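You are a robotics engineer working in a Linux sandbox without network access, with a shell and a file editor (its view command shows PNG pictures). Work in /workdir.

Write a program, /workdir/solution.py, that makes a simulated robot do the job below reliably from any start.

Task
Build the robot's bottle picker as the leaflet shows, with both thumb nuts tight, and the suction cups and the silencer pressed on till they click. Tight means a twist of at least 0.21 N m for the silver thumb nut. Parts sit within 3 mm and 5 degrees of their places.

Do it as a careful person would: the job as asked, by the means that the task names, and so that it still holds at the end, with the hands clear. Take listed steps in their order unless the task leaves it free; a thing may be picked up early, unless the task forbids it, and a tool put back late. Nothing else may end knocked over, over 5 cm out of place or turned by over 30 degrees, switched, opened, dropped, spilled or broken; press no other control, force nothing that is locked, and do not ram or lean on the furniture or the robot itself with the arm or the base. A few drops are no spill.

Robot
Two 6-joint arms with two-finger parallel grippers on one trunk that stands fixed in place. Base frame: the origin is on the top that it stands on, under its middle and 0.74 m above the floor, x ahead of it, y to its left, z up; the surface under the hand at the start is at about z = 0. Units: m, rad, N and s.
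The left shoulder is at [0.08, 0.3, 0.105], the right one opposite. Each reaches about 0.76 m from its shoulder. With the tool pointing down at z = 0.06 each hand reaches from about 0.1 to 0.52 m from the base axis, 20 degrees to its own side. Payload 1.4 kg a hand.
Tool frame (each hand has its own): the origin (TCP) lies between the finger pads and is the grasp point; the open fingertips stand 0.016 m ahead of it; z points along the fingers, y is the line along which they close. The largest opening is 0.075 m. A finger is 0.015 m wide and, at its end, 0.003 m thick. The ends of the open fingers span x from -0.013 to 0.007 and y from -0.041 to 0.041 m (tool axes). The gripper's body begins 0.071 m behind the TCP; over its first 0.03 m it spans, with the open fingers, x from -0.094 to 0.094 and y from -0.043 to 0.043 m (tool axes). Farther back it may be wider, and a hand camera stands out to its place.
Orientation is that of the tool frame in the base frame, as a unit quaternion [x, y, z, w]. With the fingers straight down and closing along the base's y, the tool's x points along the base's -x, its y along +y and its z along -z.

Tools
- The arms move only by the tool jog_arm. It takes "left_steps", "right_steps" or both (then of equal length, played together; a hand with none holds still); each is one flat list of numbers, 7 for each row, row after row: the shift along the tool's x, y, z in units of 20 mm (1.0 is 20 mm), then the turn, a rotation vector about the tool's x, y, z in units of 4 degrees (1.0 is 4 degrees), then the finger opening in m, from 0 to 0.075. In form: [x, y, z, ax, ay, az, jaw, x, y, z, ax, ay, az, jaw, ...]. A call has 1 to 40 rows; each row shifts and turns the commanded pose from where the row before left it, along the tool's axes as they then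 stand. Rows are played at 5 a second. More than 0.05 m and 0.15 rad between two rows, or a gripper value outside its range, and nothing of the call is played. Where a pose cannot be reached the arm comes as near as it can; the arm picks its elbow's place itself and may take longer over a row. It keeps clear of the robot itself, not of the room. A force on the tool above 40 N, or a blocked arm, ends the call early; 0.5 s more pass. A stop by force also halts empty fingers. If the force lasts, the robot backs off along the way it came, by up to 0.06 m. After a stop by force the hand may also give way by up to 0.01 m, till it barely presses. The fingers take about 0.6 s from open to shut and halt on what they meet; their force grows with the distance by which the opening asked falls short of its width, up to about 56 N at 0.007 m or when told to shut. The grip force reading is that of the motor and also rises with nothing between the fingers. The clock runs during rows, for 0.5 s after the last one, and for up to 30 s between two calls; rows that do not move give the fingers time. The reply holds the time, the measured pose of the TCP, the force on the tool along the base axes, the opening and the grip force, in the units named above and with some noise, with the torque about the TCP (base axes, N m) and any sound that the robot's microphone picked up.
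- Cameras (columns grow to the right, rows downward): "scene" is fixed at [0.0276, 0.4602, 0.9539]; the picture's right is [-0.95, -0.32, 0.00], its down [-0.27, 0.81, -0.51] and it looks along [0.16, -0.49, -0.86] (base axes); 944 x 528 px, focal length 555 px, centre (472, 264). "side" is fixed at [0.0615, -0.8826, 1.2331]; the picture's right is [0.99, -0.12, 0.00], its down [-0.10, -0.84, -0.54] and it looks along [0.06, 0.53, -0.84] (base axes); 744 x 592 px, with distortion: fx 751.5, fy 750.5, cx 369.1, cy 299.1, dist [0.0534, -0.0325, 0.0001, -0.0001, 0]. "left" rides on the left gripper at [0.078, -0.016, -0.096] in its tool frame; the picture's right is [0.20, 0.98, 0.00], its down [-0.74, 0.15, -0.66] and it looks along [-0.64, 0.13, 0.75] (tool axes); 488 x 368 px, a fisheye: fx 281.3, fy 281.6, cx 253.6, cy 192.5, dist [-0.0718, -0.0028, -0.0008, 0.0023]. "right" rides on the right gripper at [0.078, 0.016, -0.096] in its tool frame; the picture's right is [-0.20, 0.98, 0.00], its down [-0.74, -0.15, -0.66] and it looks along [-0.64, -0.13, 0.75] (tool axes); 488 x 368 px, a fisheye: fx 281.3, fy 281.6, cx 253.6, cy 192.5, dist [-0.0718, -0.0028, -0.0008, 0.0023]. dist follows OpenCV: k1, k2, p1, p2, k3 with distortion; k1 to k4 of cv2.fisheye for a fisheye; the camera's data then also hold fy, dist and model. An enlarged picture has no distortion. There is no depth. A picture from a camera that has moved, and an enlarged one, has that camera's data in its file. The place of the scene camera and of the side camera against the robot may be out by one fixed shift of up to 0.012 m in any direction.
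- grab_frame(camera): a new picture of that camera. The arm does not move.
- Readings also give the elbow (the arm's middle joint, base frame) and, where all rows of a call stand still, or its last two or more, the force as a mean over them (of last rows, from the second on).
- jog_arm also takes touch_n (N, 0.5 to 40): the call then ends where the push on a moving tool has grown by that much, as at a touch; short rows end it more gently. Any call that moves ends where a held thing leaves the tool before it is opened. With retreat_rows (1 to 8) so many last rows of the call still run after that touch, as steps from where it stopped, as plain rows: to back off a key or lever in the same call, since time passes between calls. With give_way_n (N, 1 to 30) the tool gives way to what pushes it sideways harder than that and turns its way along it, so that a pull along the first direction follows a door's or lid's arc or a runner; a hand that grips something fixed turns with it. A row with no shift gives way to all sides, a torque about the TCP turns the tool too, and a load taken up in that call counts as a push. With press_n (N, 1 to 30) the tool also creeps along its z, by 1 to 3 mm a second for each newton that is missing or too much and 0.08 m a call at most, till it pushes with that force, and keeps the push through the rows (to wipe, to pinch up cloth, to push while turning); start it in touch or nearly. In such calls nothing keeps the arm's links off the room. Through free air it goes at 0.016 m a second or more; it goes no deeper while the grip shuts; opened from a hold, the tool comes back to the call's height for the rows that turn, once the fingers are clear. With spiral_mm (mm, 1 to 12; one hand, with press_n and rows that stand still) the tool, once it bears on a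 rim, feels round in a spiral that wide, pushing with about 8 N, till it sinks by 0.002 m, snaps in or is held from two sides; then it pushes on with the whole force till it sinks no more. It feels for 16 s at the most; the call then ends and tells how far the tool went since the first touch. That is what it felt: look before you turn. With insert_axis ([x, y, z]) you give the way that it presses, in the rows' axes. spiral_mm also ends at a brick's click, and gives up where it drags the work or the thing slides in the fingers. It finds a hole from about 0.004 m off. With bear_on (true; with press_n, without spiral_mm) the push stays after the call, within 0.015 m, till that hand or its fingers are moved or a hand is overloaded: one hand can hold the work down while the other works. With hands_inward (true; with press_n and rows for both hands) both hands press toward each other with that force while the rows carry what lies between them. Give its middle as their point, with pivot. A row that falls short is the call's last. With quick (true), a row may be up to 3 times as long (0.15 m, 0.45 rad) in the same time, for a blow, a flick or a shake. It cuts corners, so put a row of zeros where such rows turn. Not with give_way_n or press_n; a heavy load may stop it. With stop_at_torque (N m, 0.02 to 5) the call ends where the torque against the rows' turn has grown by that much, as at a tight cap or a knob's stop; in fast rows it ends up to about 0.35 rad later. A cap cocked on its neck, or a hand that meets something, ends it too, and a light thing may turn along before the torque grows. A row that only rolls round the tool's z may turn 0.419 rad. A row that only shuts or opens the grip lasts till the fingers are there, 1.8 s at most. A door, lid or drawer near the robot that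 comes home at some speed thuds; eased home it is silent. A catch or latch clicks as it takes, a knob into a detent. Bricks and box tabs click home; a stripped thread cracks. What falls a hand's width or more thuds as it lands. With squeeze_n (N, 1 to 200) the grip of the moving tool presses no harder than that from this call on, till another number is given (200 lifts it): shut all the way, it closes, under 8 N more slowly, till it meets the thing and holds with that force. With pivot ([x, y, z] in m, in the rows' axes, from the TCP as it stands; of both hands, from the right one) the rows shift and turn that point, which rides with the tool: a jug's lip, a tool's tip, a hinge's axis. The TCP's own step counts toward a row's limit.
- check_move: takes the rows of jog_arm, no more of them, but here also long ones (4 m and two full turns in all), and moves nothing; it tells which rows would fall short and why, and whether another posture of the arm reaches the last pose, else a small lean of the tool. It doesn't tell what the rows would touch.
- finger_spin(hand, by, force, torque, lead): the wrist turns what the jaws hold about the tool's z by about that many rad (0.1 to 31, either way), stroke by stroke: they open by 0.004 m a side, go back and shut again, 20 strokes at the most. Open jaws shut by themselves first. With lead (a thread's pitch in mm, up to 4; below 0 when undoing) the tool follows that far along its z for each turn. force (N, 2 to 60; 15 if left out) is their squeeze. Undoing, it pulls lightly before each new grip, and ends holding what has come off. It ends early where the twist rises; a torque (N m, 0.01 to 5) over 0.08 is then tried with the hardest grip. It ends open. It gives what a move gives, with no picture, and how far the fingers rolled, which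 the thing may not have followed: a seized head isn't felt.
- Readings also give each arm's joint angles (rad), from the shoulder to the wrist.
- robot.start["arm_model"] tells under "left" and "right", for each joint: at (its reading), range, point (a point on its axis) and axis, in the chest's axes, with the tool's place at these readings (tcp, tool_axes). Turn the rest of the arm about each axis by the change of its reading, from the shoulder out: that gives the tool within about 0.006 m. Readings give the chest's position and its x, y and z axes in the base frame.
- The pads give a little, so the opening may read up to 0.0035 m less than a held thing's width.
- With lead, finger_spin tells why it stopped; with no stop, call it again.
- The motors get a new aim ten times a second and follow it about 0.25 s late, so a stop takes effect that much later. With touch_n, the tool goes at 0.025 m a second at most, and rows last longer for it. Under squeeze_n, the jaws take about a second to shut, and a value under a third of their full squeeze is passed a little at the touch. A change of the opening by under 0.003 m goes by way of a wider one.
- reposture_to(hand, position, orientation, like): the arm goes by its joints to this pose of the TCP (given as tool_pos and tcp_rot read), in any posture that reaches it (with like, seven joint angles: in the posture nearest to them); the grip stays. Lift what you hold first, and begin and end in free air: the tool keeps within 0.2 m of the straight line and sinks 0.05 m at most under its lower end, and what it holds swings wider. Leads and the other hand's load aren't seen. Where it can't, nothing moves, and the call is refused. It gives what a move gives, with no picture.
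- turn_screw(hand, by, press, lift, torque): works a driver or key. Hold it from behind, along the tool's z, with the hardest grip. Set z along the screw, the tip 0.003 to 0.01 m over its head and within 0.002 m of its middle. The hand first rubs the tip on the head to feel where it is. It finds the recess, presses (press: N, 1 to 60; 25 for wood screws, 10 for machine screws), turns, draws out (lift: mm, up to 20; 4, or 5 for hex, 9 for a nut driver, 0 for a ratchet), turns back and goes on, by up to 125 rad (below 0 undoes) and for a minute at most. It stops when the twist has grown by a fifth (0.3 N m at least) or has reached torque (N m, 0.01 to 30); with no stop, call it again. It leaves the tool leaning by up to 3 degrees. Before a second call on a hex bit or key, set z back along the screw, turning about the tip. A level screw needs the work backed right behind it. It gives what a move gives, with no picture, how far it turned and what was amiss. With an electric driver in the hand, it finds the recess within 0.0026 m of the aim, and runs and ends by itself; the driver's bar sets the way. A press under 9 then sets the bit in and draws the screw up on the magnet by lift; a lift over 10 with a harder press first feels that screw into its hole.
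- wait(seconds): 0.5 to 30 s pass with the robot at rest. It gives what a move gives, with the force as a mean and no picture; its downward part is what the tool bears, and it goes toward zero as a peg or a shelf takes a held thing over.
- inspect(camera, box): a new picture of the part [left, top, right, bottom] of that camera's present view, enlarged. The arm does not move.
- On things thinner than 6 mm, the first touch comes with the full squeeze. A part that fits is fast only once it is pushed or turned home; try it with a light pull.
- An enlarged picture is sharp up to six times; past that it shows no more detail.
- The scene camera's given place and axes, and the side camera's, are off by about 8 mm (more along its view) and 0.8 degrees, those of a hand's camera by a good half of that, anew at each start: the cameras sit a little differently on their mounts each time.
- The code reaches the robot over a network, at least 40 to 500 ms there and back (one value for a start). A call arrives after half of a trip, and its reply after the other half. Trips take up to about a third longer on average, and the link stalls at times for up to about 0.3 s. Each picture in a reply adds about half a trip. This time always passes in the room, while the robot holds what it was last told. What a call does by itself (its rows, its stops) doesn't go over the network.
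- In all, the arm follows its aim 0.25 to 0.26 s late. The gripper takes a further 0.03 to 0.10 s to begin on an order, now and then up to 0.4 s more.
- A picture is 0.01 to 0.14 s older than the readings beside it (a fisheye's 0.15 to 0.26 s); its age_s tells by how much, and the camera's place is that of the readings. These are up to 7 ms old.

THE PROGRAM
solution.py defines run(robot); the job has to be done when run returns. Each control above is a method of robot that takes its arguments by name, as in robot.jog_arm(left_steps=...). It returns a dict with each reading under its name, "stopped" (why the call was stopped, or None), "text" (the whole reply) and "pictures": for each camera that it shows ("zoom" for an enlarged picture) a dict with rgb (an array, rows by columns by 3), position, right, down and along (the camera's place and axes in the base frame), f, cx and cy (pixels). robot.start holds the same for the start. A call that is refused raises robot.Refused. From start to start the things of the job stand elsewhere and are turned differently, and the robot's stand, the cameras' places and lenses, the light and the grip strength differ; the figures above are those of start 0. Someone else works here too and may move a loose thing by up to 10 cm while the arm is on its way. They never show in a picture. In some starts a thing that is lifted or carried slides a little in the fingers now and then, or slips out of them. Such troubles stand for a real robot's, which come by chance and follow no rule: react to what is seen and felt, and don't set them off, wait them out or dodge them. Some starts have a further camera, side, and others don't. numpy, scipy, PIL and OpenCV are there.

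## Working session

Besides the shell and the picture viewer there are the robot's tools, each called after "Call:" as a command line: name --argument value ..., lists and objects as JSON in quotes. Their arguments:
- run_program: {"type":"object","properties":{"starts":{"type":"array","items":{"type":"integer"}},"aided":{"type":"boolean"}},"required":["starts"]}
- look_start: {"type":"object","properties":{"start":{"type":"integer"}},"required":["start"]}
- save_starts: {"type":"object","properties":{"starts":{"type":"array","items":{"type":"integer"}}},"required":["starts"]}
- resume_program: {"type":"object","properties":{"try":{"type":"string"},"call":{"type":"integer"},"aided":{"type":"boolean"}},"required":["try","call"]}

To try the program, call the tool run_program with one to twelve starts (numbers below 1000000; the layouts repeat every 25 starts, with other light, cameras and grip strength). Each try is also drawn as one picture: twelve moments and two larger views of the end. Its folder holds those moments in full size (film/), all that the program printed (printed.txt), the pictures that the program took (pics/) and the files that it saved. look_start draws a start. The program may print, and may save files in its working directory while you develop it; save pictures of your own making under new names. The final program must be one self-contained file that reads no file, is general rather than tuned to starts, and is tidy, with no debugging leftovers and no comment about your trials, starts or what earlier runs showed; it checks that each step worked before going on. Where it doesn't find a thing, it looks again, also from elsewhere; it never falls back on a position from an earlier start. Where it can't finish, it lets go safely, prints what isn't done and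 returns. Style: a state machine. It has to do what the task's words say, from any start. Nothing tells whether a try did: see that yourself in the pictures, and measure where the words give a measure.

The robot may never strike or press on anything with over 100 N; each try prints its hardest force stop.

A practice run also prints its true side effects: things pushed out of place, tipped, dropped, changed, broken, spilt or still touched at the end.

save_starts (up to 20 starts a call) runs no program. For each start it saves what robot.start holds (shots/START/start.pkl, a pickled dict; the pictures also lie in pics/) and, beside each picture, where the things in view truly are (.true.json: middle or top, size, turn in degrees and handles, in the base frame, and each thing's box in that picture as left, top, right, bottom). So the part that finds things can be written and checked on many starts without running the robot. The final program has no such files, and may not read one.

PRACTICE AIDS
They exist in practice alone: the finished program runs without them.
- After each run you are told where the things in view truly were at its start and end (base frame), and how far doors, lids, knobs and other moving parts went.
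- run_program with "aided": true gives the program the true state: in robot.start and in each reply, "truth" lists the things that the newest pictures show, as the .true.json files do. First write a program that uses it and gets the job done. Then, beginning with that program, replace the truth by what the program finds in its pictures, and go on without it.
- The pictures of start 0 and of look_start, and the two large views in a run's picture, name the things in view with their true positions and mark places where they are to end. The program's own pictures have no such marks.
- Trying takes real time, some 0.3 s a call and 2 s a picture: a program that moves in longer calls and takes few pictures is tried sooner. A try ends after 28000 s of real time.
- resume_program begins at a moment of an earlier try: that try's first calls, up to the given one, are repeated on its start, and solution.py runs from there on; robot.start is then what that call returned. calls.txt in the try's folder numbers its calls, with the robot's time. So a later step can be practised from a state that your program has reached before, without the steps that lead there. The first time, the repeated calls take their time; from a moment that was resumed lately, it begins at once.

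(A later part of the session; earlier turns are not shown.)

View /workdir/pics/m1.png

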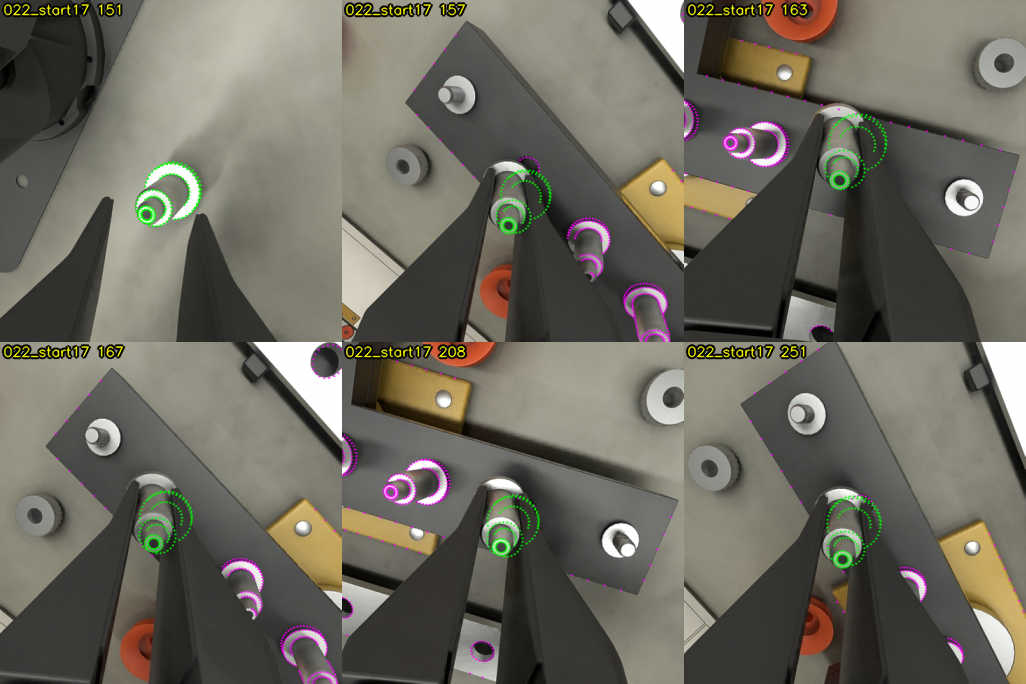

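```bash
cd /workdir; grep -E "mount|model|feet" runs/022_start17/dbg.txt | cut -c1-260; grep -E "hold|grasp" runs/022_start17/dbg.txt | cut -c1-140 | head -16;  for s in 19 20; do echo; grep -E "mount|model|feet" runs/022_start$s/dbg.txt | cut -c1-260; grep -E "hold|grasp|TROUB" runs/022_start$s/dbg.txt | cut -c1-140 | head -22; done; cat dev/off.py
```

```text
[3] mount 54 1.0 [11.5  -2.28  0.36  4.39  5.21  7.31]
[5] mount 57 0.98 [ 9.25 -2.07  0.47  4.44  4.97  7.01]
[17] model [-8.22  0.02 -0.12 38.08 24.01 84.62 -0.34 -5.66 -8.22 13.02 -4.23 -0.8  13.13 -2.93 -0.28  4.52  5.26  7.27 -0.   -0.61  0.02  0.21 -2.16  0.  ]
[20] mount 58 1.0 [-2.35 -2.33  3.52  2.57  3.25  5.25]
[22] mount 58 1.0 [-4.1   0.23  1.02  2.27  3.06  4.8 ]
[34] model [ -1.27  -1.24  -9.45  -6.28 -16.67 -23.85  -3.01  -9.73  -1.27  -4.53  -5.43  -1.85  -1.57  -2.01   2.6    2.48   3.2    5.04   0.    -0.3   -0.16  -1.9   -1.35   0.  ]
[34] feet [array([  -0.  ,   -0.  ,    0.79, -275.64,  249.5 ,  105.  ]), array([  -0.  ,   -0.  ,    7.74, -275.14, -351.52,  105.  ])]
[381]    >> jog_arm {'stop_at_torque': 0.25} ['stopped in row 25 (right hand): the torque grew by the amount asked; the commanded pose is now the measured one']
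[455]    >> jog_arm {'stop_at_torque': 0.25} ['stopped in row 25 (left hand): the torque grew by the amount asked; the commanded pose is now the measured one']
[478]    >> jog_arm {'stop_at_torque': 0.25} ['stopped in row 2 (left hand): the torque grew by the amount asked; the commanded pose is now the measured one']
[69] grasp left 0.68 [-93.69 255.78  27.78] [ 0.03 -0.16  0.74 -0.63 -0.02 -0.1 ]
[77] hold cup stem [0.75 0.72] 0.75 [-2.01  0.2  -0.45  0.    0.06 -0.36]
[86] grasp left 0.75 [-141.09  226.95   26.64] [-0.45 -0.44  0.94 -0.54 -0.03 -0.93]
[93] hold cup stem [0.76 0.73] 0.76 [-0.07  0.79 -0.   -0.17  0.1  -0.26]
[103] grasp left 0.78 [ 53.75 160.45  27.59] [-0.24  0.43  0.07 -0.55 -0.03  0.16]
[111] hold cup stem [0.76 0.73] 0.76 [-1.08  0.74 -0.24 -1.14  0.07 -0.21]
[118] grasp left 1.01 [-158.83  110.92   26.77] [-0.79 -0.17  0.76 -0.63 -0.03  0.45]
[125] hold cup stem [0.86 0.83] 0.86 [ 0.27 -1.16  0.02  0.39  0.13 -0.48]
[130] grasp left 1.32 [75.44 62.04 26.18] [-0.39  0.5  -0.03 -0.52 -0.03  1.36]
[138] hold cup stem [0.84 0.81] 0.84 [-1.    0.35 -0.12 -0.74  0.13  0.06]
[149] grasp left 7.23 [-191.47  242.89   25.92] [-0.49 -0.2   0.92 -0.36 -0.05 -0.87]
[157] hold cup stem [0.3  0.25] 0.5 [ 45.78 -51.18  14.73  -1.14   5.79  -2.5 ]
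[159] hold cup stem [0.44 0.42] 0.49 [   8.7  -110.58    3.78   -5.5     0.26    2.59]
[161] hold cup stem [0.5  0.47] 0.52 [ -14.31 -183.65   -8.59   -5.53    0.66    1.59]
[163] hold cup stem [0.49 0.48] 0.53 [ 25.9  314.81  13.28   7.98  -1.09  -5.1 ]
[165] hold cup stem [0.48 0.43] 0.52 [ -10.55 -135.05   -3.65   -5.34    0.59    1.83]

[3] mount 58 1.0 [-1.66 -5.07 -0.38 -4.06 -0.55  3.98]
[5] mount 58 1.0 [-3.4  -2.99 -0.43 -4.25 -0.75  3.9 ]
[17] model [ -0.42  -8.2    2.35  68.39 -18.49  11.31  -0.75  -5.92  -0.42   5.54  -3.57  -1.89  -2.62  -6.41  -0.49  -3.82  -0.81   3.7    0.     0.03   0.16   0.04  -1.44  -0.  ]
[20] mount 58 1.0 [ 2.83  9.46  1.46 -2.22  5.49  0.53]
[22] mount 58 1.0 [ 1.19  6.86  3.78 -1.99  5.3   0.37]
[34] model [ -3.1   -6.91   4.29   4.1  -36.56  -2.8   -3.   -20.89  -3.09 -15.96  -1.22  -1.38   4.85   9.56   2.42  -2.12   5.55   0.57   0.     0.56   0.09  -1.38  -2.57  -0.  ]
[34] feet [array([  -0.  ,   -0.  ,    3.85, -275.89,  448.08,  105.  ]), array([  -0.  ,   -0.  ,    1.17, -279.98, -152.9 ,  105.  ])]
[249]    >> jog_arm {'stop_at_torque': 0.25} ['stopped in row 24 (left hand): the torque grew by the amount asked; the commanded pose is now the measured one']
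[337]    >> jog_arm {'stop_at_torque': 0.25} ['stopped in row 24 (right hand): the torque grew by the amount asked; the commanded pose is now the measured one']
[71] grasp left 0.75 [ 69.83 399.92  27.92] [-0.14  0.44  0.05 -0.57  0.02  0.13]
[79] hold cup stem [0.79 0.76] 0.79 [ 2.74  1.06  0.12  1.24  0.12 -0.39]
[86] grasp left 0.98 [-126.39  408.44   27.67] [-0.55 -0.37  0.89 -0.59  0.02 -0.78]
[93] hold cup stem [0.69 0.67] 0.69 [ 3.03  3.26  0.19 -0.73  0.35 -0.14]
[101] grasp right 0.75 [-251.99   82.69   28.82] [ 1.3  -0.01  0.6  -0.61  0.06 -1.03]
[109] hold cup stem [0.8  0.77] 0.8 [-0.77 -1.44 -0.11  0.44  0.15 -0.47]
[125] TROUBLE the cup stem at y = -125 mm does not go down
[130] hold cup stem [0.78 0.75] 0.78 [ 1.31 -1.11  0.26 -0.67  0.01 -0.02]
[138] grasp right 0.96 [102.38  50.9   30.12] [ 0.55  0.77 -0.48 -0.3   0.05  0.77]
[146] hold cup stem [0.78 0.75] 0.78 [-2.91 -0.19 -0.34 -0.89  0.16 -0.61]
[153] grasp right 1.64 [ 38.   120.39  29.4 ] [ 0.63  0.71 -0.38 -0.34  0.05 -0.63]
[161] hold cup stem [0.78 0.75] 0.78 [-2.15 -0.41 -0.05 -1.75  0.14 -0.57]
[167] grasp right 2.94 [169.41 229.42  27.19] [ 0.68  0.87 -0.59 -0.92  0.1   0.08]
[175] hold cup stem [0.69 0.66] 0.69 [-0.19  1.94  3.29 -2.65  0.12  0.58]
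[181] grasp right 1.86 [-105.    0.   16.] [ 0.84  0.01  0.65 -0.66  0.05  0.73]
[188] hold keeper plate [0.86 0.83] 0.86 [-0.54 -4.48  0.55 -0.31  0.01  0.64]
[196] grasp left 1.36 [110.37 207.58  10.91] [-0.49  0.66 -0.23 -0.51  0.01  1.79]
[205] hold thumb nut [0.73 0.69] 0.73 [-1.23  3.23 -0.26  0.49  0.17 -0.4 ]
[269] grasp right 6.0 [-191.83 -159.67    8.81] [-0.36 -0.11  0.9  -0.41 -0.03 -0.67]
[278] hold thumb nut [0.81 0.83] 0.83 [119.83  -2.19  33.49  -0.42   2.22   2.51]
[280] hold thumb nut [0.83 0.82] 0.83 [ 1.43  0.08  9.72  0.02  0.05 -0.06]
[284] grasp right 1.14 [-139.06   59.06    8.  ] [ 0.99  0.15  0.51 -0.68  0.05  0.06]

[3] mount 58 1.0 [ -7.19   1.68   3.41  -8.03  -0.76 -15.41]
[5] mount 58 1.0 [ -5.06   1.1    3.83  -7.81  -0.62 -13.9 ]
[17] model [ 12.11  -4.34  -5.57 -23.92 -24.07  -4.6    1.65  -6.27  12.11  -3.3   11.66   0.07  -5.83   0.85   3.49  -7.68  -0.75 -15.07  -0.    -0.09  -0.21  -0.82  -0.94  -0.  ]
[20] mount 58 1.0 [-3.31  4.9  -2.97  1.17  2.78  3.5 ]
[22] mount 53 0.91 [-1.06  0.06  0.61  1.68  2.99  3.35]
[34] model [  9.34   3.53 -20.23 -56.13 -11.13   7.96  -2.84  -6.27   9.34  -5.15  11.52   0.5   -2.83   4.4   -2.65   1.27   2.74   3.21   0.    -0.01  -0.45   0.51  -0.57  -0.  ]
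[34] feet [array([   0.  ,   -0.  ,   -2.65, -275.54,   49.92,  105.  ]), array([  -0.  ,   -0.  ,   -5.41, -274.83, -549.26,  105.  ])]
[345]    >> jog_arm {'stop_at_torque': 0.25} ['stopped in row 23 (left hand): the torque grew by the amount asked; the commanded pose is now the measured one']
[414]    >> jog_arm {'stop_at_torque': 0.25} ['stopped in row 24 (left hand): the torque grew by the amount asked; the commanded pose is now the measured one']
[71] grasp left 0.69 [-95.82 420.06  27.87] [ 1.2   0.61 -0.19 -0.39  0.03  1.41]
[80] hold cup stem [0.73 0.7 ] 0.73 [ 2.36  2.22  0.36  0.5   0.36 -0.67]
[86] grasp left 0.81 [134.84 207.97  26.95] [ 0.45  0.75 -0.43 -0.3   0.03  1.38]
[94] hold cup stem [0.79 0.76] 0.79 [1.3  0.17 0.04 0.9  0.36 0.15]
[102] grasp left 0.88 [ 49.67 216.78  27.44] [ 0.54  0.54 -0.08 -0.43  0.03  0.76]
[110] hold cup stem [0.77 0.74] 0.77 [ 0.76  0.02  0.12  0.68  0.28 -0.17]
[115] grasp left 1.52 [  2.39 460.97  27.97] [ 0.96  0.9  -0.7  -0.44  0.05  0.08]
[124] hold cup stem [0.76 0.73] 0.76 [ 0.39  0.55 -2.61 -0.8   0.31 -0.95]
[132] grasp left 2.15 [183.21 348.05  27.73] [ 0.56  0.96 -0.78 -0.59  0.   -0.04]
[140] hold cup stem [0.58 0.57] 0.58 [  0.96   0.69 -11.32  -2.17   0.45   0.37]
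[148] grasp left 5.58 [-188.29   53.78   27.1 ] [ 0.31 -0.32  0.93 -0.29  0.12  1.26]
[156] hold cup stem [0.42 0.29] 0.42 [  2.79  -1.74 -11.98   1.6    3.37  -3.58]
[162] TROUBLE the cup stem at y = -125 mm does not go down
[167] hold cup stem [0.46 0.34] 0.46 [ 2.33 -1.16 -7.8  -0.94  0.51  0.16]
[202] TROUBLE the cup stem at y = -125 mm does not go down
[207] hold cup stem [0.38 0.28] 0.38 [ -1.58 184.09  -1.83  -1.15  -1.07  -5.79]
[209] hold cup stem [0.35 0.28] 0.35 [-1.28 -0.94 -1.58 -1.79  0.26  5.22]
[213] grasp left 2.04 [-240.09  321.49   27.15] [ 1.4   0.24  0.35 -0.56  0.03 -0.09]
[216] TROUBLE the cup stem is not where it was
[222] grasp left 4.06 [-219.34  222.4     9.23] [ 1.16 -0.06  0.76 -0.68  0.03 -0.24]
[232] grasp left 2.9 [-238.62  319.53   11.09] [ 1.21  0.15  0.53 -0.65  0.03 -1.22]
[241] hold cup stem [0.82 0.79] 0.82 [ 0.03 -0.74 -5.5   1.34  0.28 -0.57]
"""offline helpers"""
import sys,json,glob,os,pickle,time
sys.path.insert(0,'/workdir/dev')
from lib import *
from PIL import Image
def load(run,name='log.pkl'):
    f=open(f'/workdir/runs/{run}/{name}','rb');L=[]
    while True:
        try:L.append(pickle.load(f))
        except (EOFError,pickle.UnpicklingError):return L
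def picture(f):
    d=json.load(open(f[:-4]+'.json'));d['rgb']=np.array(Image.open(f).convert('RGB'));return d
def view(f):
    v=View(picture(f));v.file=f;return v
def files(run):
    return sorted([f for f in glob.glob(f'/workdir/runs/{run}/pics/*.png') if not os.path.basename(f).startswith('000')],key=lambda f:int(os.path.basename(f).split('_')[0]))
def views(run):
    L=load(run);fs=files(run);out=[];k=0
    for n,name,kw,d,tag,t in L:
        if 'left_tool_pos' in d: last=d
        if name in('grab_frame','inspect') and k<len(fs):
            v=view(fs[k]);k+=1;v.n=n;v.cam=kw['camera'];v.zoom=name=='inspect';v.read=last;v.truth=d.get('truth');out.append(v)
    return out
def start_of(run):
    s=load(run)[0][3]
    for c in s['pictures']: s['pictures'][c]['rgb']=picture(f'/workdir/runs/{run}/pics/000_{c}.png')['rgb']
    return s
class Fake:
    def __init__(s,start): s.start=start
def cell_truth(truth):
    kp=np.array([t for t in truth if 'keeper' in t['name']][0]['centre']);return shift(kp[0]+.105,kp[1],0)
def draw(v,items,k=2,C=None):
    """items: list of (edges in cell frame, colour)"""
    im=cv2.resize(np.ascontiguousarray(v.rgb),None,fx=k,fy=k,interpolation=cv2.INTER_CUBIC)
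    for e,col in items:
        for u in v.pixels(e[:,:3]):
            if np.isfinite(u).all() and abs(u).max()<5000: cv2.circle(im,tuple(int(x) for x in ((u+.5)*k-.5)*16),12,col,-1,cv2.LINE_AA,4)
    return im
def sheet(ims,out,cols,labels=None,scale=1):
    if scale!=1: ims=[cv2.resize(i,None,fx=scale,fy=scale,interpolation=cv2.INTER_AREA) for i in ims]
    h=max(i.shape[0] for i in ims);w=max(i.shape[1] for i in ims);M=np.zeros((h*((len(ims)+cols-1)//cols),w*cols,3),np.uint8)
    for k,i in enumerate(ims):
        i=np.ascontiguousarray(i).copy()
        if labels: cv2.putText(i,str(labels[k]),(3,14),0,.45,(0,0,0),3,cv2.LINE_AA);cv2.putText(i,str(labels[k]),(3,14),0,.45,(255,255,0),1,cv2.LINE_AA)
        M[k//cols*h:k//cols*h+i.shape[0],k%cols*w:k%cols*w+i.shape[1]]=i
    Image.fromarray(M).save(out)
def job_at(run,call,state=None):
    import lib
    if not hasattr(lib,'restore'):
        keepers={k:getattr(lib,k) for k in('dbg','keep','snapshot')};exec(open('/workdir/dev/devlog.py').read(),lib.__dict__);lib.__dict__.update(keepers)
    j=Job(Fake(start_of(run)));n,st=lib.restore(j,run,call,state);j.L=load(run);j.link.reading=[d for k,_,_,d,*_ in j.L if k<=n and 'left_tool_pos' in d][-1];return j
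```

```bash
cd /workdir; sed -n 1,215p src/c_vision.py
```

```text
# -------------------------------------------------------------------------------------------- vision

Fit = namedtuple("Fit", "x information count support")
Find = namedtuple("Find", "evidence match shape T")
SIGHT_RANGE = 0.42
SPOT_HEIGHT = 0.014
UPRIGHT = np.cos(14 * DEG)


def sample(image, pixels):
    pixels = np.asarray(pixels, np.float32)
    values = cv2.remap(image, pixels.reshape(len(pixels), -1, 2), None, cv2.INTER_LINEAR,
                       borderMode=cv2.BORDER_REPLICATE)
    return values.reshape(pixels.shape[:-1] + image.shape[2:])


def pixel_grid(reach, step):
    line = np.arange(-int(reach / step), int(reach / step) + 1) * step
    return np.stack(np.meshgrid(line, line), -1).reshape(-1, 2).astype(np.float32)


class View:
    """A picture with its lens. `given` is the reported camera pose (base frame), `T` the estimated one."""

    def __init__(self, picture):
        self.rgb = picture["rgb"][..., :3]
        self.image = self.rgb.astype(np.float32)
        self.size = np.array(self.rgb.shape[1::-1])
        u, _, vt = np.linalg.svd(np.array([picture["right"], picture["down"], picture["along"]], float).T)
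        self.given = self.T = pose(u @ vt, picture["position"])
        self.focal = np.array([picture["f"], picture.get("fy", picture["f"])], float)
        self.centre = np.array([picture["cx"], picture["cy"]]) - 0.5
        self.fisheye = picture.get("model") == "fisheye"
        k = np.zeros(5) if picture.get("dist") is None else np.array(picture["dist"], float)
        self.warp = np.r_[k[3::-1], 1] if self.fisheye else np.r_[k[[4, 1, 0]], 1]
        self.fields = {}

    @property
    def eye(self):
        return self.T[:3, 3]

    def lens(self, points):
        """Pixels of points in the camera frame."""
        off = np.hypot(points[..., 0], points[..., 1]) + 1e-12
        r = np.arctan2(off, points[..., 2])
        if not self.fisheye:
            r = np.tan(np.minimum(r, 1.5))
        scale = r * np.polyval(self.warp, np.minimum(r * r, 1.5)) / off
        return points[..., :2] * scale[..., None] * self.focal + self.centre

    def pixels(self, points):
        return self.lens(apply(inverse(self.T), points))

    def rays(self, pixels):
        m = (np.asarray(pixels, float) - self.centre) / self.focal
        r = bent = norm(m)
        for _ in range(6):
            r = bent / np.polyval(self.warp, np.minimum(r * r, 1.5))
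        a = (r if self.fisheye else np.arctan(r))[..., None]
        return np.concatenate([unit(m) * np.sin(a), np.cos(a)], -1) @ self.T[:3, :3].T

    def on_plane(self, pixels, z):
        rays = self.rays(pixels)
        return self.eye + rays * (z - self.eye[2]) / np.minimum(rays[..., 2:], -1e-3)

    def inside(self, pixels, border=3):
        ok = ((pixels > border) & (pixels < self.size - 1 - border)).all(-1)
        return ok & (norm(pixels - self.centre) < 0.94 * self.focal[0]) if self.fisheye else ok

    def scale(self, point):
        """Pixels per metre at a point."""
        across = unit(np.cross(point - self.eye, self.T[:3, 1])) * MM
        return norm(self.pixels(point + across) - self.pixels(point)) / MM

    def trace(self, C, edges):
        """Pixels and left-hand normals of edges whose frame has the pose C in the camera."""
        pixels = self.lens(apply(C, edges[:, :3]))
        along = unit(self.lens(apply(C, edges[:, :3] + 1e-5 * edges[:, 3:6])) - pixels)
        return pixels, along[:, ::-1] * (1, -1)

    def field(self, blur):
        """Edge direction as a doubled angle; its length nears 1 where an edge stands out of the grain."""
        if blur not in self.fields:
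            smooth = cv2.GaussianBlur(np.sqrt(self.image + 8), (0, 0), blur)
            gx, gy = cv2.Scharr(smooth, -1, 1, 0), cv2.Scharr(smooth, -1, 0, 1)
            xx, yy, xy = (gx * gx).sum(-1), (gy * gy).sum(-1), (gx * gy).sum(-1)
            floor = max(12 * np.percentile((xx + yy)[::3, ::3], 35), 3 / blur ** 2)
            self.fields[blur] = np.dstack([xx - yy, 2 * xy]) / (xx + yy + np.float32(floor))[..., None]
        return self.fields[blur]

    def slide(self, C, edges, offsets, blur):
        """How well the edges match the picture at each pixel offset, from -1 to 1; all directions count alike."""
        pixels, normals = self.trace(C, edges)
        ok = self.inside(pixels)
        if ok.sum() < 8:
            return np.zeros(len(offsets))
        rarity = ((normals[ok] @ normals[ok].T) ** 16).sum(1) ** -0.8
        nx, ny = (normals[ok].T * np.sqrt(rarity / rarity.mean())).astype(np.float32)
        found = sample(self.field(blur), pixels[ok, None].astype(np.float32) + offsets)
        return ((nx * nx - ny * ny) @ found[..., 0] + 2 * nx * ny @ found[..., 1]) / (ok.sum() + 5)

    def find_edges(self, pixels, normals, colours, reach):
        """Offsets along the normals to the picture's edges, and which of them were found."""
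        steps = np.arange(-reach - 1.5, reach + 1.6, 0.5)
        line = pixels[:, None] + steps[:, None] * normals[:, None]
        along = normals[:, None, ::-1] * (1, -1)
        profile = sum(sample(self.image, line + k * along) for k in (-1, 0, 1)) / 3
        change, steps = profile[:, 4:] - profile[:, :-4], steps[2:-2]
        strength = np.where(colours.any(1)[:, None], (change * colours[:, None]).sum(-1), norm(change) / 1.7)
        before, peak, after = strength[:, :-2], strength[:, 1:-1], strength[:, 2:]
        merit = np.sqrt(np.maximum(peak, 0)) * np.exp(-0.5 * (steps[1:-1] / reach) ** 2)
        merit *= (peak >= before) & (peak >= after) & (peak > 3.5)
        rows, best = np.arange(len(pixels)), merit.argmax(1)
        a, b, c = before[rows, best], peak[rows, best], after[rows, best]
        return steps[best + 1] + 0.25 * (a - c) / np.minimum(a - 2 * b + c, -1e-6), merit[rows, best] > 0

    def fit(self, edges_at, pose_at, sigma, reaches, start=None):
        """Fits parameters with zero-mean priors so that a model's edges lie on the picture's.

        pose_at(x) is the model's pose in the camera and edges_at(x) its visible edges.
        """
        sigma = np.asarray(sigma, float)
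        x = np.zeros(len(sigma)) if start is None else np.array(start, float)
        result = Fit(x, np.zeros((len(x), len(x))), 0, 0.0)
        for reach in reaches:
            edges = edges_at(x)
            pixels, normals = self.trace(pose_at(x), edges)
            ok = self.inside(pixels)
            if ok.sum() < 8:
                break
            edges, pixels, normals = edges[ok], pixels[ok], normals[ok]
            offsets, found = self.find_edges(pixels, normals, edges[:, 6:], reach)
            slopes = np.array([((self.lens(apply(pose_at(x + 1e-5 * e), edges[:, :3])) - pixels) * normals).sum(1)
                               for e in np.eye(len(x))]).T / 1e-5
            step = np.zeros(len(x))
            for width in np.geomspace(reach / 2, max(reach / 6, 0.4), 5):
                weight = found / (1 + ((offsets - slopes @ step) / width) ** 2) / max(width, 0.6) ** 2
                information = slopes.T @ (slopes * weight[:, None])
                step = np.linalg.solve(information + np.diag(sigma ** -2),
                                       slopes.T @ (weight * offsets) - x / sigma ** 2)
            x = x + step
            agree = found & (abs(offsets - slopes @ step) < 0.8)
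            result = Fit(x, information, int(agree.sum()), float(agree.mean()))
        return result


def seen_edges(shape, T, eye, solids):
    """A part's edges, in its own frame, that neither it nor the solids hide."""
    edges = shape.edges(apply(inverse(T), eye))
    return edges[~hidden(apply(T, edges[:, :3]), eye, solids)]


def peaks(scores, places, apart, count):
    """Indices of the best scores whose places lie apart from each other."""
    scores, found = np.array(scores, float), []
    while len(found) < count and np.isfinite(scores).any():
        found.append(int(scores.argmax()))
        scores[norm(places - places[found[-1]]) < apart] = -np.inf
    return found


def locate_camera(view, landmarks, turn, move):
    """Corrects view.T, uncertain by about `turn` and `move`, on landmarks(eye). Returns the fit."""
    guess, starts, reaches = view.T, [np.zeros(6)], (3, 2, 2)
    edges = landmarks(view.eye)
    edges = edges[view.inside(view.pixels(edges[:, :3]))]
    if len(edges) < 20:
        return Fit(starts[0], np.zeros((6, 6)), 0, 0.0)
    distance = np.median(norm(edges[:, :3] - view.eye))
    doubt = 2.5 * view.focal[0] * np.hypot(turn, move / distance)
    if doubt > 3:
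        offsets = pixel_grid(min(doubt, 80), 2)
        rolls = np.arange(-round(turn / 0.015), round(turn / 0.015) + 1) * 0.03
        zooms = np.arange(-round(move / distance / 0.03), round(move / distance / 0.03) + 1) * 0.04 * distance
        trials = [twist([0, 0, roll, 0, 0, zoom]) for roll in rolls for zoom in zooms]
        scores = np.array([view.slide(inverse(guess @ trial), edges[::1 + len(edges) // 250], offsets, 2.0)
                           for trial in trials])
        starts = [untwist(trials[scores[:, k].argmax()] @ twist([*(offsets[k] / view.focal)[::-1] * (1, -1), 0, 0, 0, 0]))
                  for k in peaks(scores.max(0), offsets, 14, min(len(rolls), 8))]
        reaches = (10, 8, 6, 4, 3, 2, 2)[0 if len(rolls) > 1 else 2:]
    fit = max((view.fit(lambda x: landmarks(apply(guess, x[3:])), lambda x: inverse(guess @ twist(x)),
                        [turn] * 3 + [move] * 3, reaches, start) for start in starts),
              key=lambda fit: fit.count * fit.support)
    view.T = guess @ twist(fit.x)
    return fit


def scan(view, edges_from, places, yaws):
    """The likeliest poses, among level ones, of a large thing that shows edges_from(eye)."""
    trials = []
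    for yaw in yaws:
        scores = []
        for strip in np.array_split(places, 9):
            T = pose(rot_z(yaw), strip.mean(0))
            edges = edges_from(apply(inverse(T), view.eye))
            edges = place_edges(T, edges[::1 + len(edges) // 200])
            nx, ny = view.trace(inverse(view.T), edges)[1].T
            pixels = view.pixels(edges[:, None, :3] + strip - T[:3, 3])
            found = sample(view.field(1.8), pixels) * view.inside(pixels)[..., None]
            scores.extend(((nx * nx - ny * ny) @ found[..., 0] + 2 * nx * ny @ found[..., 1]) / len(edges))
        trials += [(scores[k], yaw, k) for k in peaks(scores, places, 0.02, 4)]
    return [pose(rot_z(yaw), places[k]) for _, yaw, k in sorted(trials)[-6:]]


def find_cell(view, landmarks):
    """Looks for the fixture all over the table in a fixed camera's picture. Sets view.T; returns the fit."""
    view.T, results = view.given, []
    for cell in scan(view, landmarks, level_grid((0.15, 0.55), (-0.45, 0.45), 0.005), np.arange(-20, 21, 4) * DEG):
        guess = inverse(cell) @ view.given
        fit = view.fit(lambda x: landmarks(guess[:3, 3]), lambda x: inverse(guess @ twist(x)),
                       [0.015] * 3 + [0.02] * 3, (5, 4, 3, 2, 2))
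        results.append((fit, guess @ twist(fit.x)))
    fit, view.T = max(results, key=lambda result: result[0].count)
    return fit
```

```bash
cd /workdir; cat src/f_plan.py; diff <(grep -A4 "def drawn_in" /tmp/src_021/e_world.py) <(grep -A4 "def drawn_in" src/e_world.py); grep -A26 "def measure_hold" /tmp/src_021/e_world.py
```

```text
# ------------------------------------------------------------------------------------------ planning
# Costs are in rough units of risk: one is about that of setting a part down and taking it up again.

Grasp = namedtuple("Grasp", "cost hand part T grip")
Route = namedtuple("Route", "cost state T aim")
ALL_ROUND = np.arange(0, 360, 15) * DEG
LEANS = np.array([0, 15, -15, 25, -25, 35, -35]) * DEG
OPEN_TO_LEAVE, OVER, STAND_OFF = 0.01, 0.023, 0.06


def cheapest(options):
    return min((option for option in options if option), key=lambda option: option[0], default=None)


def rate(hand, T, opening, solids, rise, roll=0.0):
    """The cost of working at a tool pose, together with that pose; None if it is out of reach or too tight."""
    margin, misgiving = min(hand.model.margin(T), hand.model.margin(shift(z=rise) @ T)), hand.misgiving(T)
    if margin < 0.04 or misgiving > 6.5:
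        return None
    points = gripper_points(opening)
    skin = hand.skin(T, points)
    gap = min(clearance(skin, solids), skin[2 * len(FINGER_POINTS):, 2].min() - 4 * MM,
              hand.elbow_room(T, points) + 3 * MM)
    if gap < 0:
        return None
    turned_by = abs(hand.model.angles(T)[5] - roll)
    return 2 * np.exp(-gap / 0.007) + 0.5 * np.exp(-margin / 0.12) + 0.06 * turned_by + misgiving, T


def comes_down(T, opening, solids):
    """Whether the open fingers get straight down to a pose."""
    fingers = apply(T, fingers_points(opening))
    return clearance(np.vstack([fingers + z * UP for z in np.arange(0, 0.04, 0.005)]), solids) > 0


def grasps(world, hand, part, cramped):
    """The ways for a hand to take a part, the best first. For a cramped spot, less sure ones are tried."""
    shape, solids, options = part.shape, world.solids(part), []
    axis = part.T[:3, 1 if shape is KEEPER else 2]
    grips, yaws = [shape.grip], np.arctan2(axis[1], axis[0]) + np.array([0, np.pi])
    skews, asides, cants = [0], [(0, 0)], [0]
    if abs(axis[2]) > UPRIGHT:
        grips, yaws = [shape.grip if part.upright else shape.low_grip], ALL_ROUND
    elif shape is not KEEPER:
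        grips = [shape.low_grip, shape.grip] + [shape.end_grip] * cramped
        skews, asides = (0, 0.4, -0.4), [(0, 0), (0, 5), (0, -5)]
    if cramped and shape is not KEEPER:
        grips = [grip._replace(slack=9 * MM) for grip in grips]
        asides, cants = [(0, 0), (0, 2.5), (0, -2.5), (4, 0), (-4, 0)], (0, 0.3, -0.3)
    for grip, yaw, lean, skew, cant, aside, shallower in itertools.product(grips, yaws, LEANS, skews, cants,
                                                                           np.multiply(asides, MM), (0, 0.004)):
        T = tool_pose(apply(part.T, UP * grip.z), yaw + grip.yaw + skew, lean) @ pose(rot_x(cant))
        T = T @ shift(*aside, -min(grip.ahead + shallower, 0.012))
        T[2, 3] += max(0, part.floor - apply(T, fingers_points(grip.opening))[:, 2].min())
        rated = rate(hand, T, grip.opening, solids, 0.025)
        if rated and (not cramped or comes_down(T, grip.opening, solids + part.solids)):
            awkward = 2.5 * abs(lean) + 4 * abs(skew) + 5 * abs(cant) + 250 * norm(aside) + 300 * shallower
            options.append(Grasp(rated[0] + awkward + grip.yaw, hand, part, T, grip))
    eyes = np.array([(grasp.T @ hand.model.mount)[:3, 3] + 0.04 * UP for grasp in options])
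    return sorted((grasp._replace(cost=grasp.cost + 1.5 * blind)
                   for grasp, blind in zip(options, hidden(eyes, part.middle, solids))), key=lambda grasp: grasp.cost)


def followed(grasp, before):
    """The tool pose of a grasp after its part has moved a little from a pose; None if that is too far."""
    after, k = grasp.part.T, 1 if grasp.part.shape is KEEPER else 2
    old, new = (apply(P, UP * grasp.grip.z) for P in (before, after))
    turn = np.eye(3) if abs(before[2, k]) > UPRIGHT else swing(before[:3, k] * (1, 1, 0), after[:3, k] * (1, 1, 0))
    T = shift(*(new - old)) @ turned(grasp.T, turn, old)
    near = norm(new - old) < 0.012 and angle_between(before[:3, k], after[:3, k]) < 15 * DEG
    return T if near and grasp.hand.model.margin(T) > 0.02 else None


def placings(world, hand, part, hold, place, rise):
    """The costs and the tool poses with which a hand can put a part, held so, at a place."""
    solids, opening = world.solids(part), part.shape.grip.width + OPEN_TO_LEAVE
    yaws, roll = (0, np.pi) if part.shape is KEEPER else ALL_ROUND, 1.2 if part.shape is NUT else 0.0
    poses = [place @ pose(rot_z(yaw)) @ inverse(hold) for yaw in yaws]
    return [rated for T in poses if (rated := rate(hand, T, opening, solids, rise, roll))]


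def at_hand(hand, site):
    """Whether a site is about as near to this arm as to the other, or nearer."""
    own, other = (norm((site.T - arm.model.foot)[:2, 3]) for arm in (hand, hand.other))
    return own < other + 0.03


def slant(hold):
    """The angle between the fingers and the axis of the part in them."""
    return angle_between(hold[:3, 2], -UP)


def route_to_site(world, hand, part, hold):
    """Which site to take a part to. For a nut, the wrist needs room to turn there."""
    if slant(hold) > (6 if part.shape is NUT else 40) * DEG:
        return None
    routes = []
    for site in world.open_sites():
        options = placings(world, hand, part, hold, site.T, site.entry + 0.005)
        if part.shape is not NUT or at_hand(hand, site) or len(options) > len(ALL_ROUND) / 3:
            routes += [Route(cost - hand.side * site.T[1, 3], "align", T, site) for cost, T in options]
    return cheapest(routes)


def free_spots(world, part, hands):
    """Roomy places on the table in easy reach of all the hands, the best first."""
    spots = TABLE.top(0.02, 0.1)
    stretch = np.max([abs(norm((spots - hand.model.foot[:3, 3])[:, :2]) - 0.3) for hand in hands], 0)
    spots, stretch = spots[stretch < 0.17], stretch[stretch < 0.17]
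    room = np.min([solid.distance(spots + z * UP) for solid in world.solids(part) for z in (0.002, 0.02)], 0)
    cost = 2 * np.exp(-(room - part.shape.radius) / 0.02) + (stretch / 0.2) ** 2 + 1.5 * norm(spots)
    return [shift(*spots[k]) for k in np.argsort(cost)[:25] if room[k] > part.shape.radius + 0.008]


def route_to_table(world, hand, part, hold):
    """Where to stand a part so that one of the hands can take it on to a site."""
    if slant(hold) > 45 * DEG or part.shape is KEEPER:
        return None
    for taker in (hand, hand.other):
        if any(at_hand(taker, site) for site in world.open_sites()):
            for place in free_spots(world, part, (hand, taker)):
                rated = cheapest(placings(world, hand, part, hold, place, 0.015))
                if rated and world.supposing(part, place, lambda: best_grasp(world, taker, part, route_to_site)):
                    return Route(rated[0] + 1, "set_down", rated[1], place)
    return None


def route_to_other_hand(world, giver, part, hold):
    """Where to hold a part up so that the other hand can take it by its top."""
    taker, shape, solids = giver.other, part.shape, world.solids(part)
    if shape is KEEPER or apply(inverse(hold), UP * shape.low_grip.ahead)[2] > shape.low_grip.z + 0.008:
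        return None
    fingers = gripper_points(shape.grip.opening)
    top = UP * (shape.grip.z + shape.grip.ahead + (0.15 if hold[0, 2] > 0 else 0.19) * shape.height)
    takes = [tool_pose(top, yaw + np.arctan2(hold[1, 1], hold[1, 0])) for yaw in ALL_ROUND]
    takes = [(clearance(apply(hold @ take, fingers), gripper_solids(shape.low_grip.width) + BODY_SOLIDS), take)
             for take in takes]
    between, options = (giver.model.foot[:3, 3] + taker.model.foot[:3, 3]) / 2 * (1, 1, 0), []
    for y, z, yaw, lean in itertools.product((-0.07, 0, 0.07), (0.17, 0.24), ALL_ROUND[::2], np.arange(-45, 91, 15) * DEG):
        A = tool_pose(between + (0.19, y, z), yaw, lean)
        margin = min(giver.model.margin(A), giver.model.margin(A @ shift(z=-STAND_OFF)))
        for gap, take in takes:
            if margin > 0.1 and gap > (0.5 if giver.held else 2) * MM:
                B = A @ hold @ take
                least = min(margin, taker.model.margin(B), taker.model.margin(B @ shift(z=-STAND_OFF)))
                if least > 0.1:
                    cost = 2 + 2 * np.exp(-gap / 0.007) + np.exp(-least / 0.2) + 0.3 * max(A[2, 2], B[2, 2])
                    options.append(Route(cost + giver.misgiving(A), "hand_over", A, take))
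    for route in sorted(options, key=lambda route: route.cost):
        A, B = route.T, route.T @ hold @ route.aim
        skins = [hand.skin(T @ shift(z=-back), fingers) for hand, T in ((giver, A), (taker, B)) for back in (0, STAND_OFF)]
        if (all(clearance(skin, solids) > 0.025 and skin[:, 2].min() > STEM.height + 0.02 for skin in skins)
                and clearance(taker.skin(B, BODY_POINTS), giver.body(A)) > 0.012):
            return route
    return None


def route_to_free_spot(world, hand, part, hold):
    """Where to lay a part down, at the resting tilt nearest to how it sits in the fingers, with room round it."""
    shape = part.shape
    if shape is KEEPER:
        rated = cheapest(placings(world, hand, part, hold, KEEPER_REST, 0.02))
    else:
        T = min((tool_pose((0, 0, 0), 0, lean) for lean in np.arange(-45, 46) * DEG),
                key=lambda T: abs(np.r_[0, shape.tilts] - angle_between((T @ hold)[:3, 2], UP)).min() + 0.5 * T[2, 2])
        x, y, z = apply(T @ hold, UP * shape.height / 2)
        T = shift(-x, -y, max(shape.resting(T @ hold) - z, -apply(T, FINGER_POINTS)[:, 2].min())) @ T
        opening, solids = np.ptp(apply(hold, shape.points)[:, 1]) + OPEN_TO_LEAVE, world.solids(part)
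        rated = cheapest(rate(hand, place @ pose(rot_z(yaw)) @ T, opening, solids, 0.03, np.pi / 2)
                         for place in free_spots(world, part, [hand])[:12:2] for yaw in ALL_ROUND)
    return rated and Route(rated[0] + 3, "lay_down", rated[1], None)


ROUTES = (route_to_site, route_to_table, route_to_other_hand, route_to_free_spot)


def best_grasp(world, hand, part, route_to, cramped=False):
    """The best of a hand's grasps of a part after which that kind of route is open; its cost includes the route's."""
    routes = {}
    for grasp in grasps(world, hand, part, cramped):
        hold = drawn_in(inverse(grasp.T) @ part.T, grasp.grip)
        kind = (grasp.grip, *hold[:3, 2].round(1))
        if kind not in routes:
            routes[kind] = route_to(world, hand, part, hold)
        if routes[kind] and hand.may_work_at(grasp.T, grasp.grip.opening, part.top + OVER - grasp.T[2, 3]):
            return grasp._replace(cost=grasp.cost + routes[kind].cost)
    return None


def next_grasp(world, hands, parts, busy):
    """Which of the parts to take next, and how. The hand that is busy already is favoured."""
    for way in [(route_to, False) for route_to in ROUTES] + [(route_to_free_spot, True)]:
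        options = [grasp for part in parts for hand in hands if (grasp := best_grasp(world, hand, part, *way))]
        if options:
            return min(options, key=lambda g: g.cost - 0.4 * (g.hand is busy) - g.hand.side * g.part.middle[1])
    return None
2,4c2,4
<     """A part's pose in the tool frame after the pads have drawn it to their middle."""
<     contact = apply(hold, UP * grip.z)
<     return shift(y=-contact[1]) @ turned(hold, swing(hold[:3, 2], hold[:3, 2] * (1, 0, 1)), contact)
---
>     """A part's pose in the tool frame after the pads have drawn it to their middle. If far askew, it stays so."""
>     contact, axis = apply(hold, UP * grip.z), hold[:3, 2]
>     return shift(y=-contact[1]) @ turned(hold, swing(axis, axis * (1, abs(axis[1]) > 0.2, 1)), contact)
def measure_hold(hand, view):
    """Finds from the hand's own picture how the part sits in its fingers. Tells whether it was seen there."""
    shape, tool, screens = hand.held.shape, hand.T, hand.solids()

    def fitted(hold, turn, searches):
        T = tool @ hold
        for search in searches:
            T = locate_part(view, shape, T, (*turn, 0.003, 0.001, 0.003), screens, search, tool[:3, :3])[0]
        return match(view, shape, T, screens), T

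    score, T = fitted(hand.hold, (0.004, 0.004, 0.02), [0.004])
    results = [(score + 0.03, T), fitted(hand.hold, (0.02, 0.1, 0.02), [0.004, 0])]
    if max(score for score, _ in results) < shape.least_match + 0.1:
        askew = [rot_y(tilt * DEG) for tilt in (-20, -12, -5, 0, 5, 12, 20)]
        askew += [rot_x(a * DEG) @ rot_y(b * DEG) for a in (-20, 20) for b in (-12, 0, 12) if shape in (CUP, NUT)]
        for slid, rotation in itertools.product((0, 0.007, 0.014), askew):
            score, T = fitted(shift(*slid * -tool[2, :3]) @ pose(rotation) @ hand.hold,
                              (0.1 if shape in (CUP, NUT) else 0.02, 0.1, 0.02), [0.008, 0])
            results.append((score - 0.03, T))
    score, T = max(results, key=lambda result: result[0])
    dbg("hold", shape.name, np.array([r[0] for r in results[:2]]), score, untwist(inverse(tool) @ T @ inverse(hand.hold)) / MM)
    keep("part", T=view.T, P=T, shape=shape.name, score=score, kind="hold")
    if score > 0.7 * shape.least_match:
        hand.hold = shift(x=HOLD_BIAS * (shape in (STEM, SILENCER, CUP))) @ inverse(tool) @ T
    return score > 0.7 * shape.least_match
```

```bash
cd /workdir; for r in runs/022_start*; do awk -v r=$(basename $r) '/ grasp /{g=$0; c=$4} / shut /{s=$3} / hold /{ if (g!="" && c>3.5) {print r, substr(g,1,100); print "        shut",s, $0}; g=""}' $r/dbg.txt; done | cut -c1-150
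```

```text
022_start14 [354] grasp left 3.66 [-141.29  -39.68    8.42] [-0.78 -0.07  0.74 -0.74 -0.02  1.29]
        shut 17.1 [363] hold silencer [0.73 0.78] 0.78 [  0.05  62.3  -15.29  -0.49   0.19   0.83]
022_start16 [163] grasp left 3.72 [  97.77 -112.03    7.97] [-0.56  0.7  -0.27 -0.45  0.02  2.01]
        shut 20.5 [170] hold cup stem [0.57 0.54] 0.57 [-0.02 -0.52 -4.    0.44  0.23 -0.77]
022_start16 [189] grasp left 6.27 [-64.15 191.77   8.7 ] [ 0.16 -0.01  0.71 -0.7   0.02 -0.31]
        shut 20.5 [197] hold cup stem [0.65 0.62] 0.65 [ -0.02  -0.54 -34.69  -0.92  -0.28   0.07]
022_start17 [149] grasp left 7.23 [-191.47  242.89   25.92] [-0.49 -0.2   0.92 -0.36 -0.05 -0.87]
        shut 12.5 [157] hold cup stem [0.3  0.25] 0.5 [ 45.78 -51.18  14.73  -1.14   5.79  -2.5 ]
022_start19 [269] grasp right 6.0 [-191.83 -159.67    8.81] [-0.36 -0.11  0.9  -0.41 -0.03 -0.67]
        shut 28.0 [278] hold thumb nut [0.81 0.83] 0.83 [119.83  -2.19  33.49  -0.42   2.22   2.51]
022_start20 [148] grasp left 5.58 [-188.29   53.78   27.1 ] [ 0.31 -0.32  0.93 -0.29  0.12  1.26]
        shut 13.0 [156] hold cup stem [0.42 0.29] 0.42 [  2.79  -1.74 -11.98   1.6    3.37  -3.58]
022_start22 [192] grasp left 3.62 [ 63.67 162.9    7.43] [ 0.14  0.41  0.19 -0.59  0.03 -1.49]
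        shut 20.5 [199] hold cup stem [0.78 0.74] 0.78 [-0.08 -3.34 17.46 -0.19  0.26 -0.62]
```

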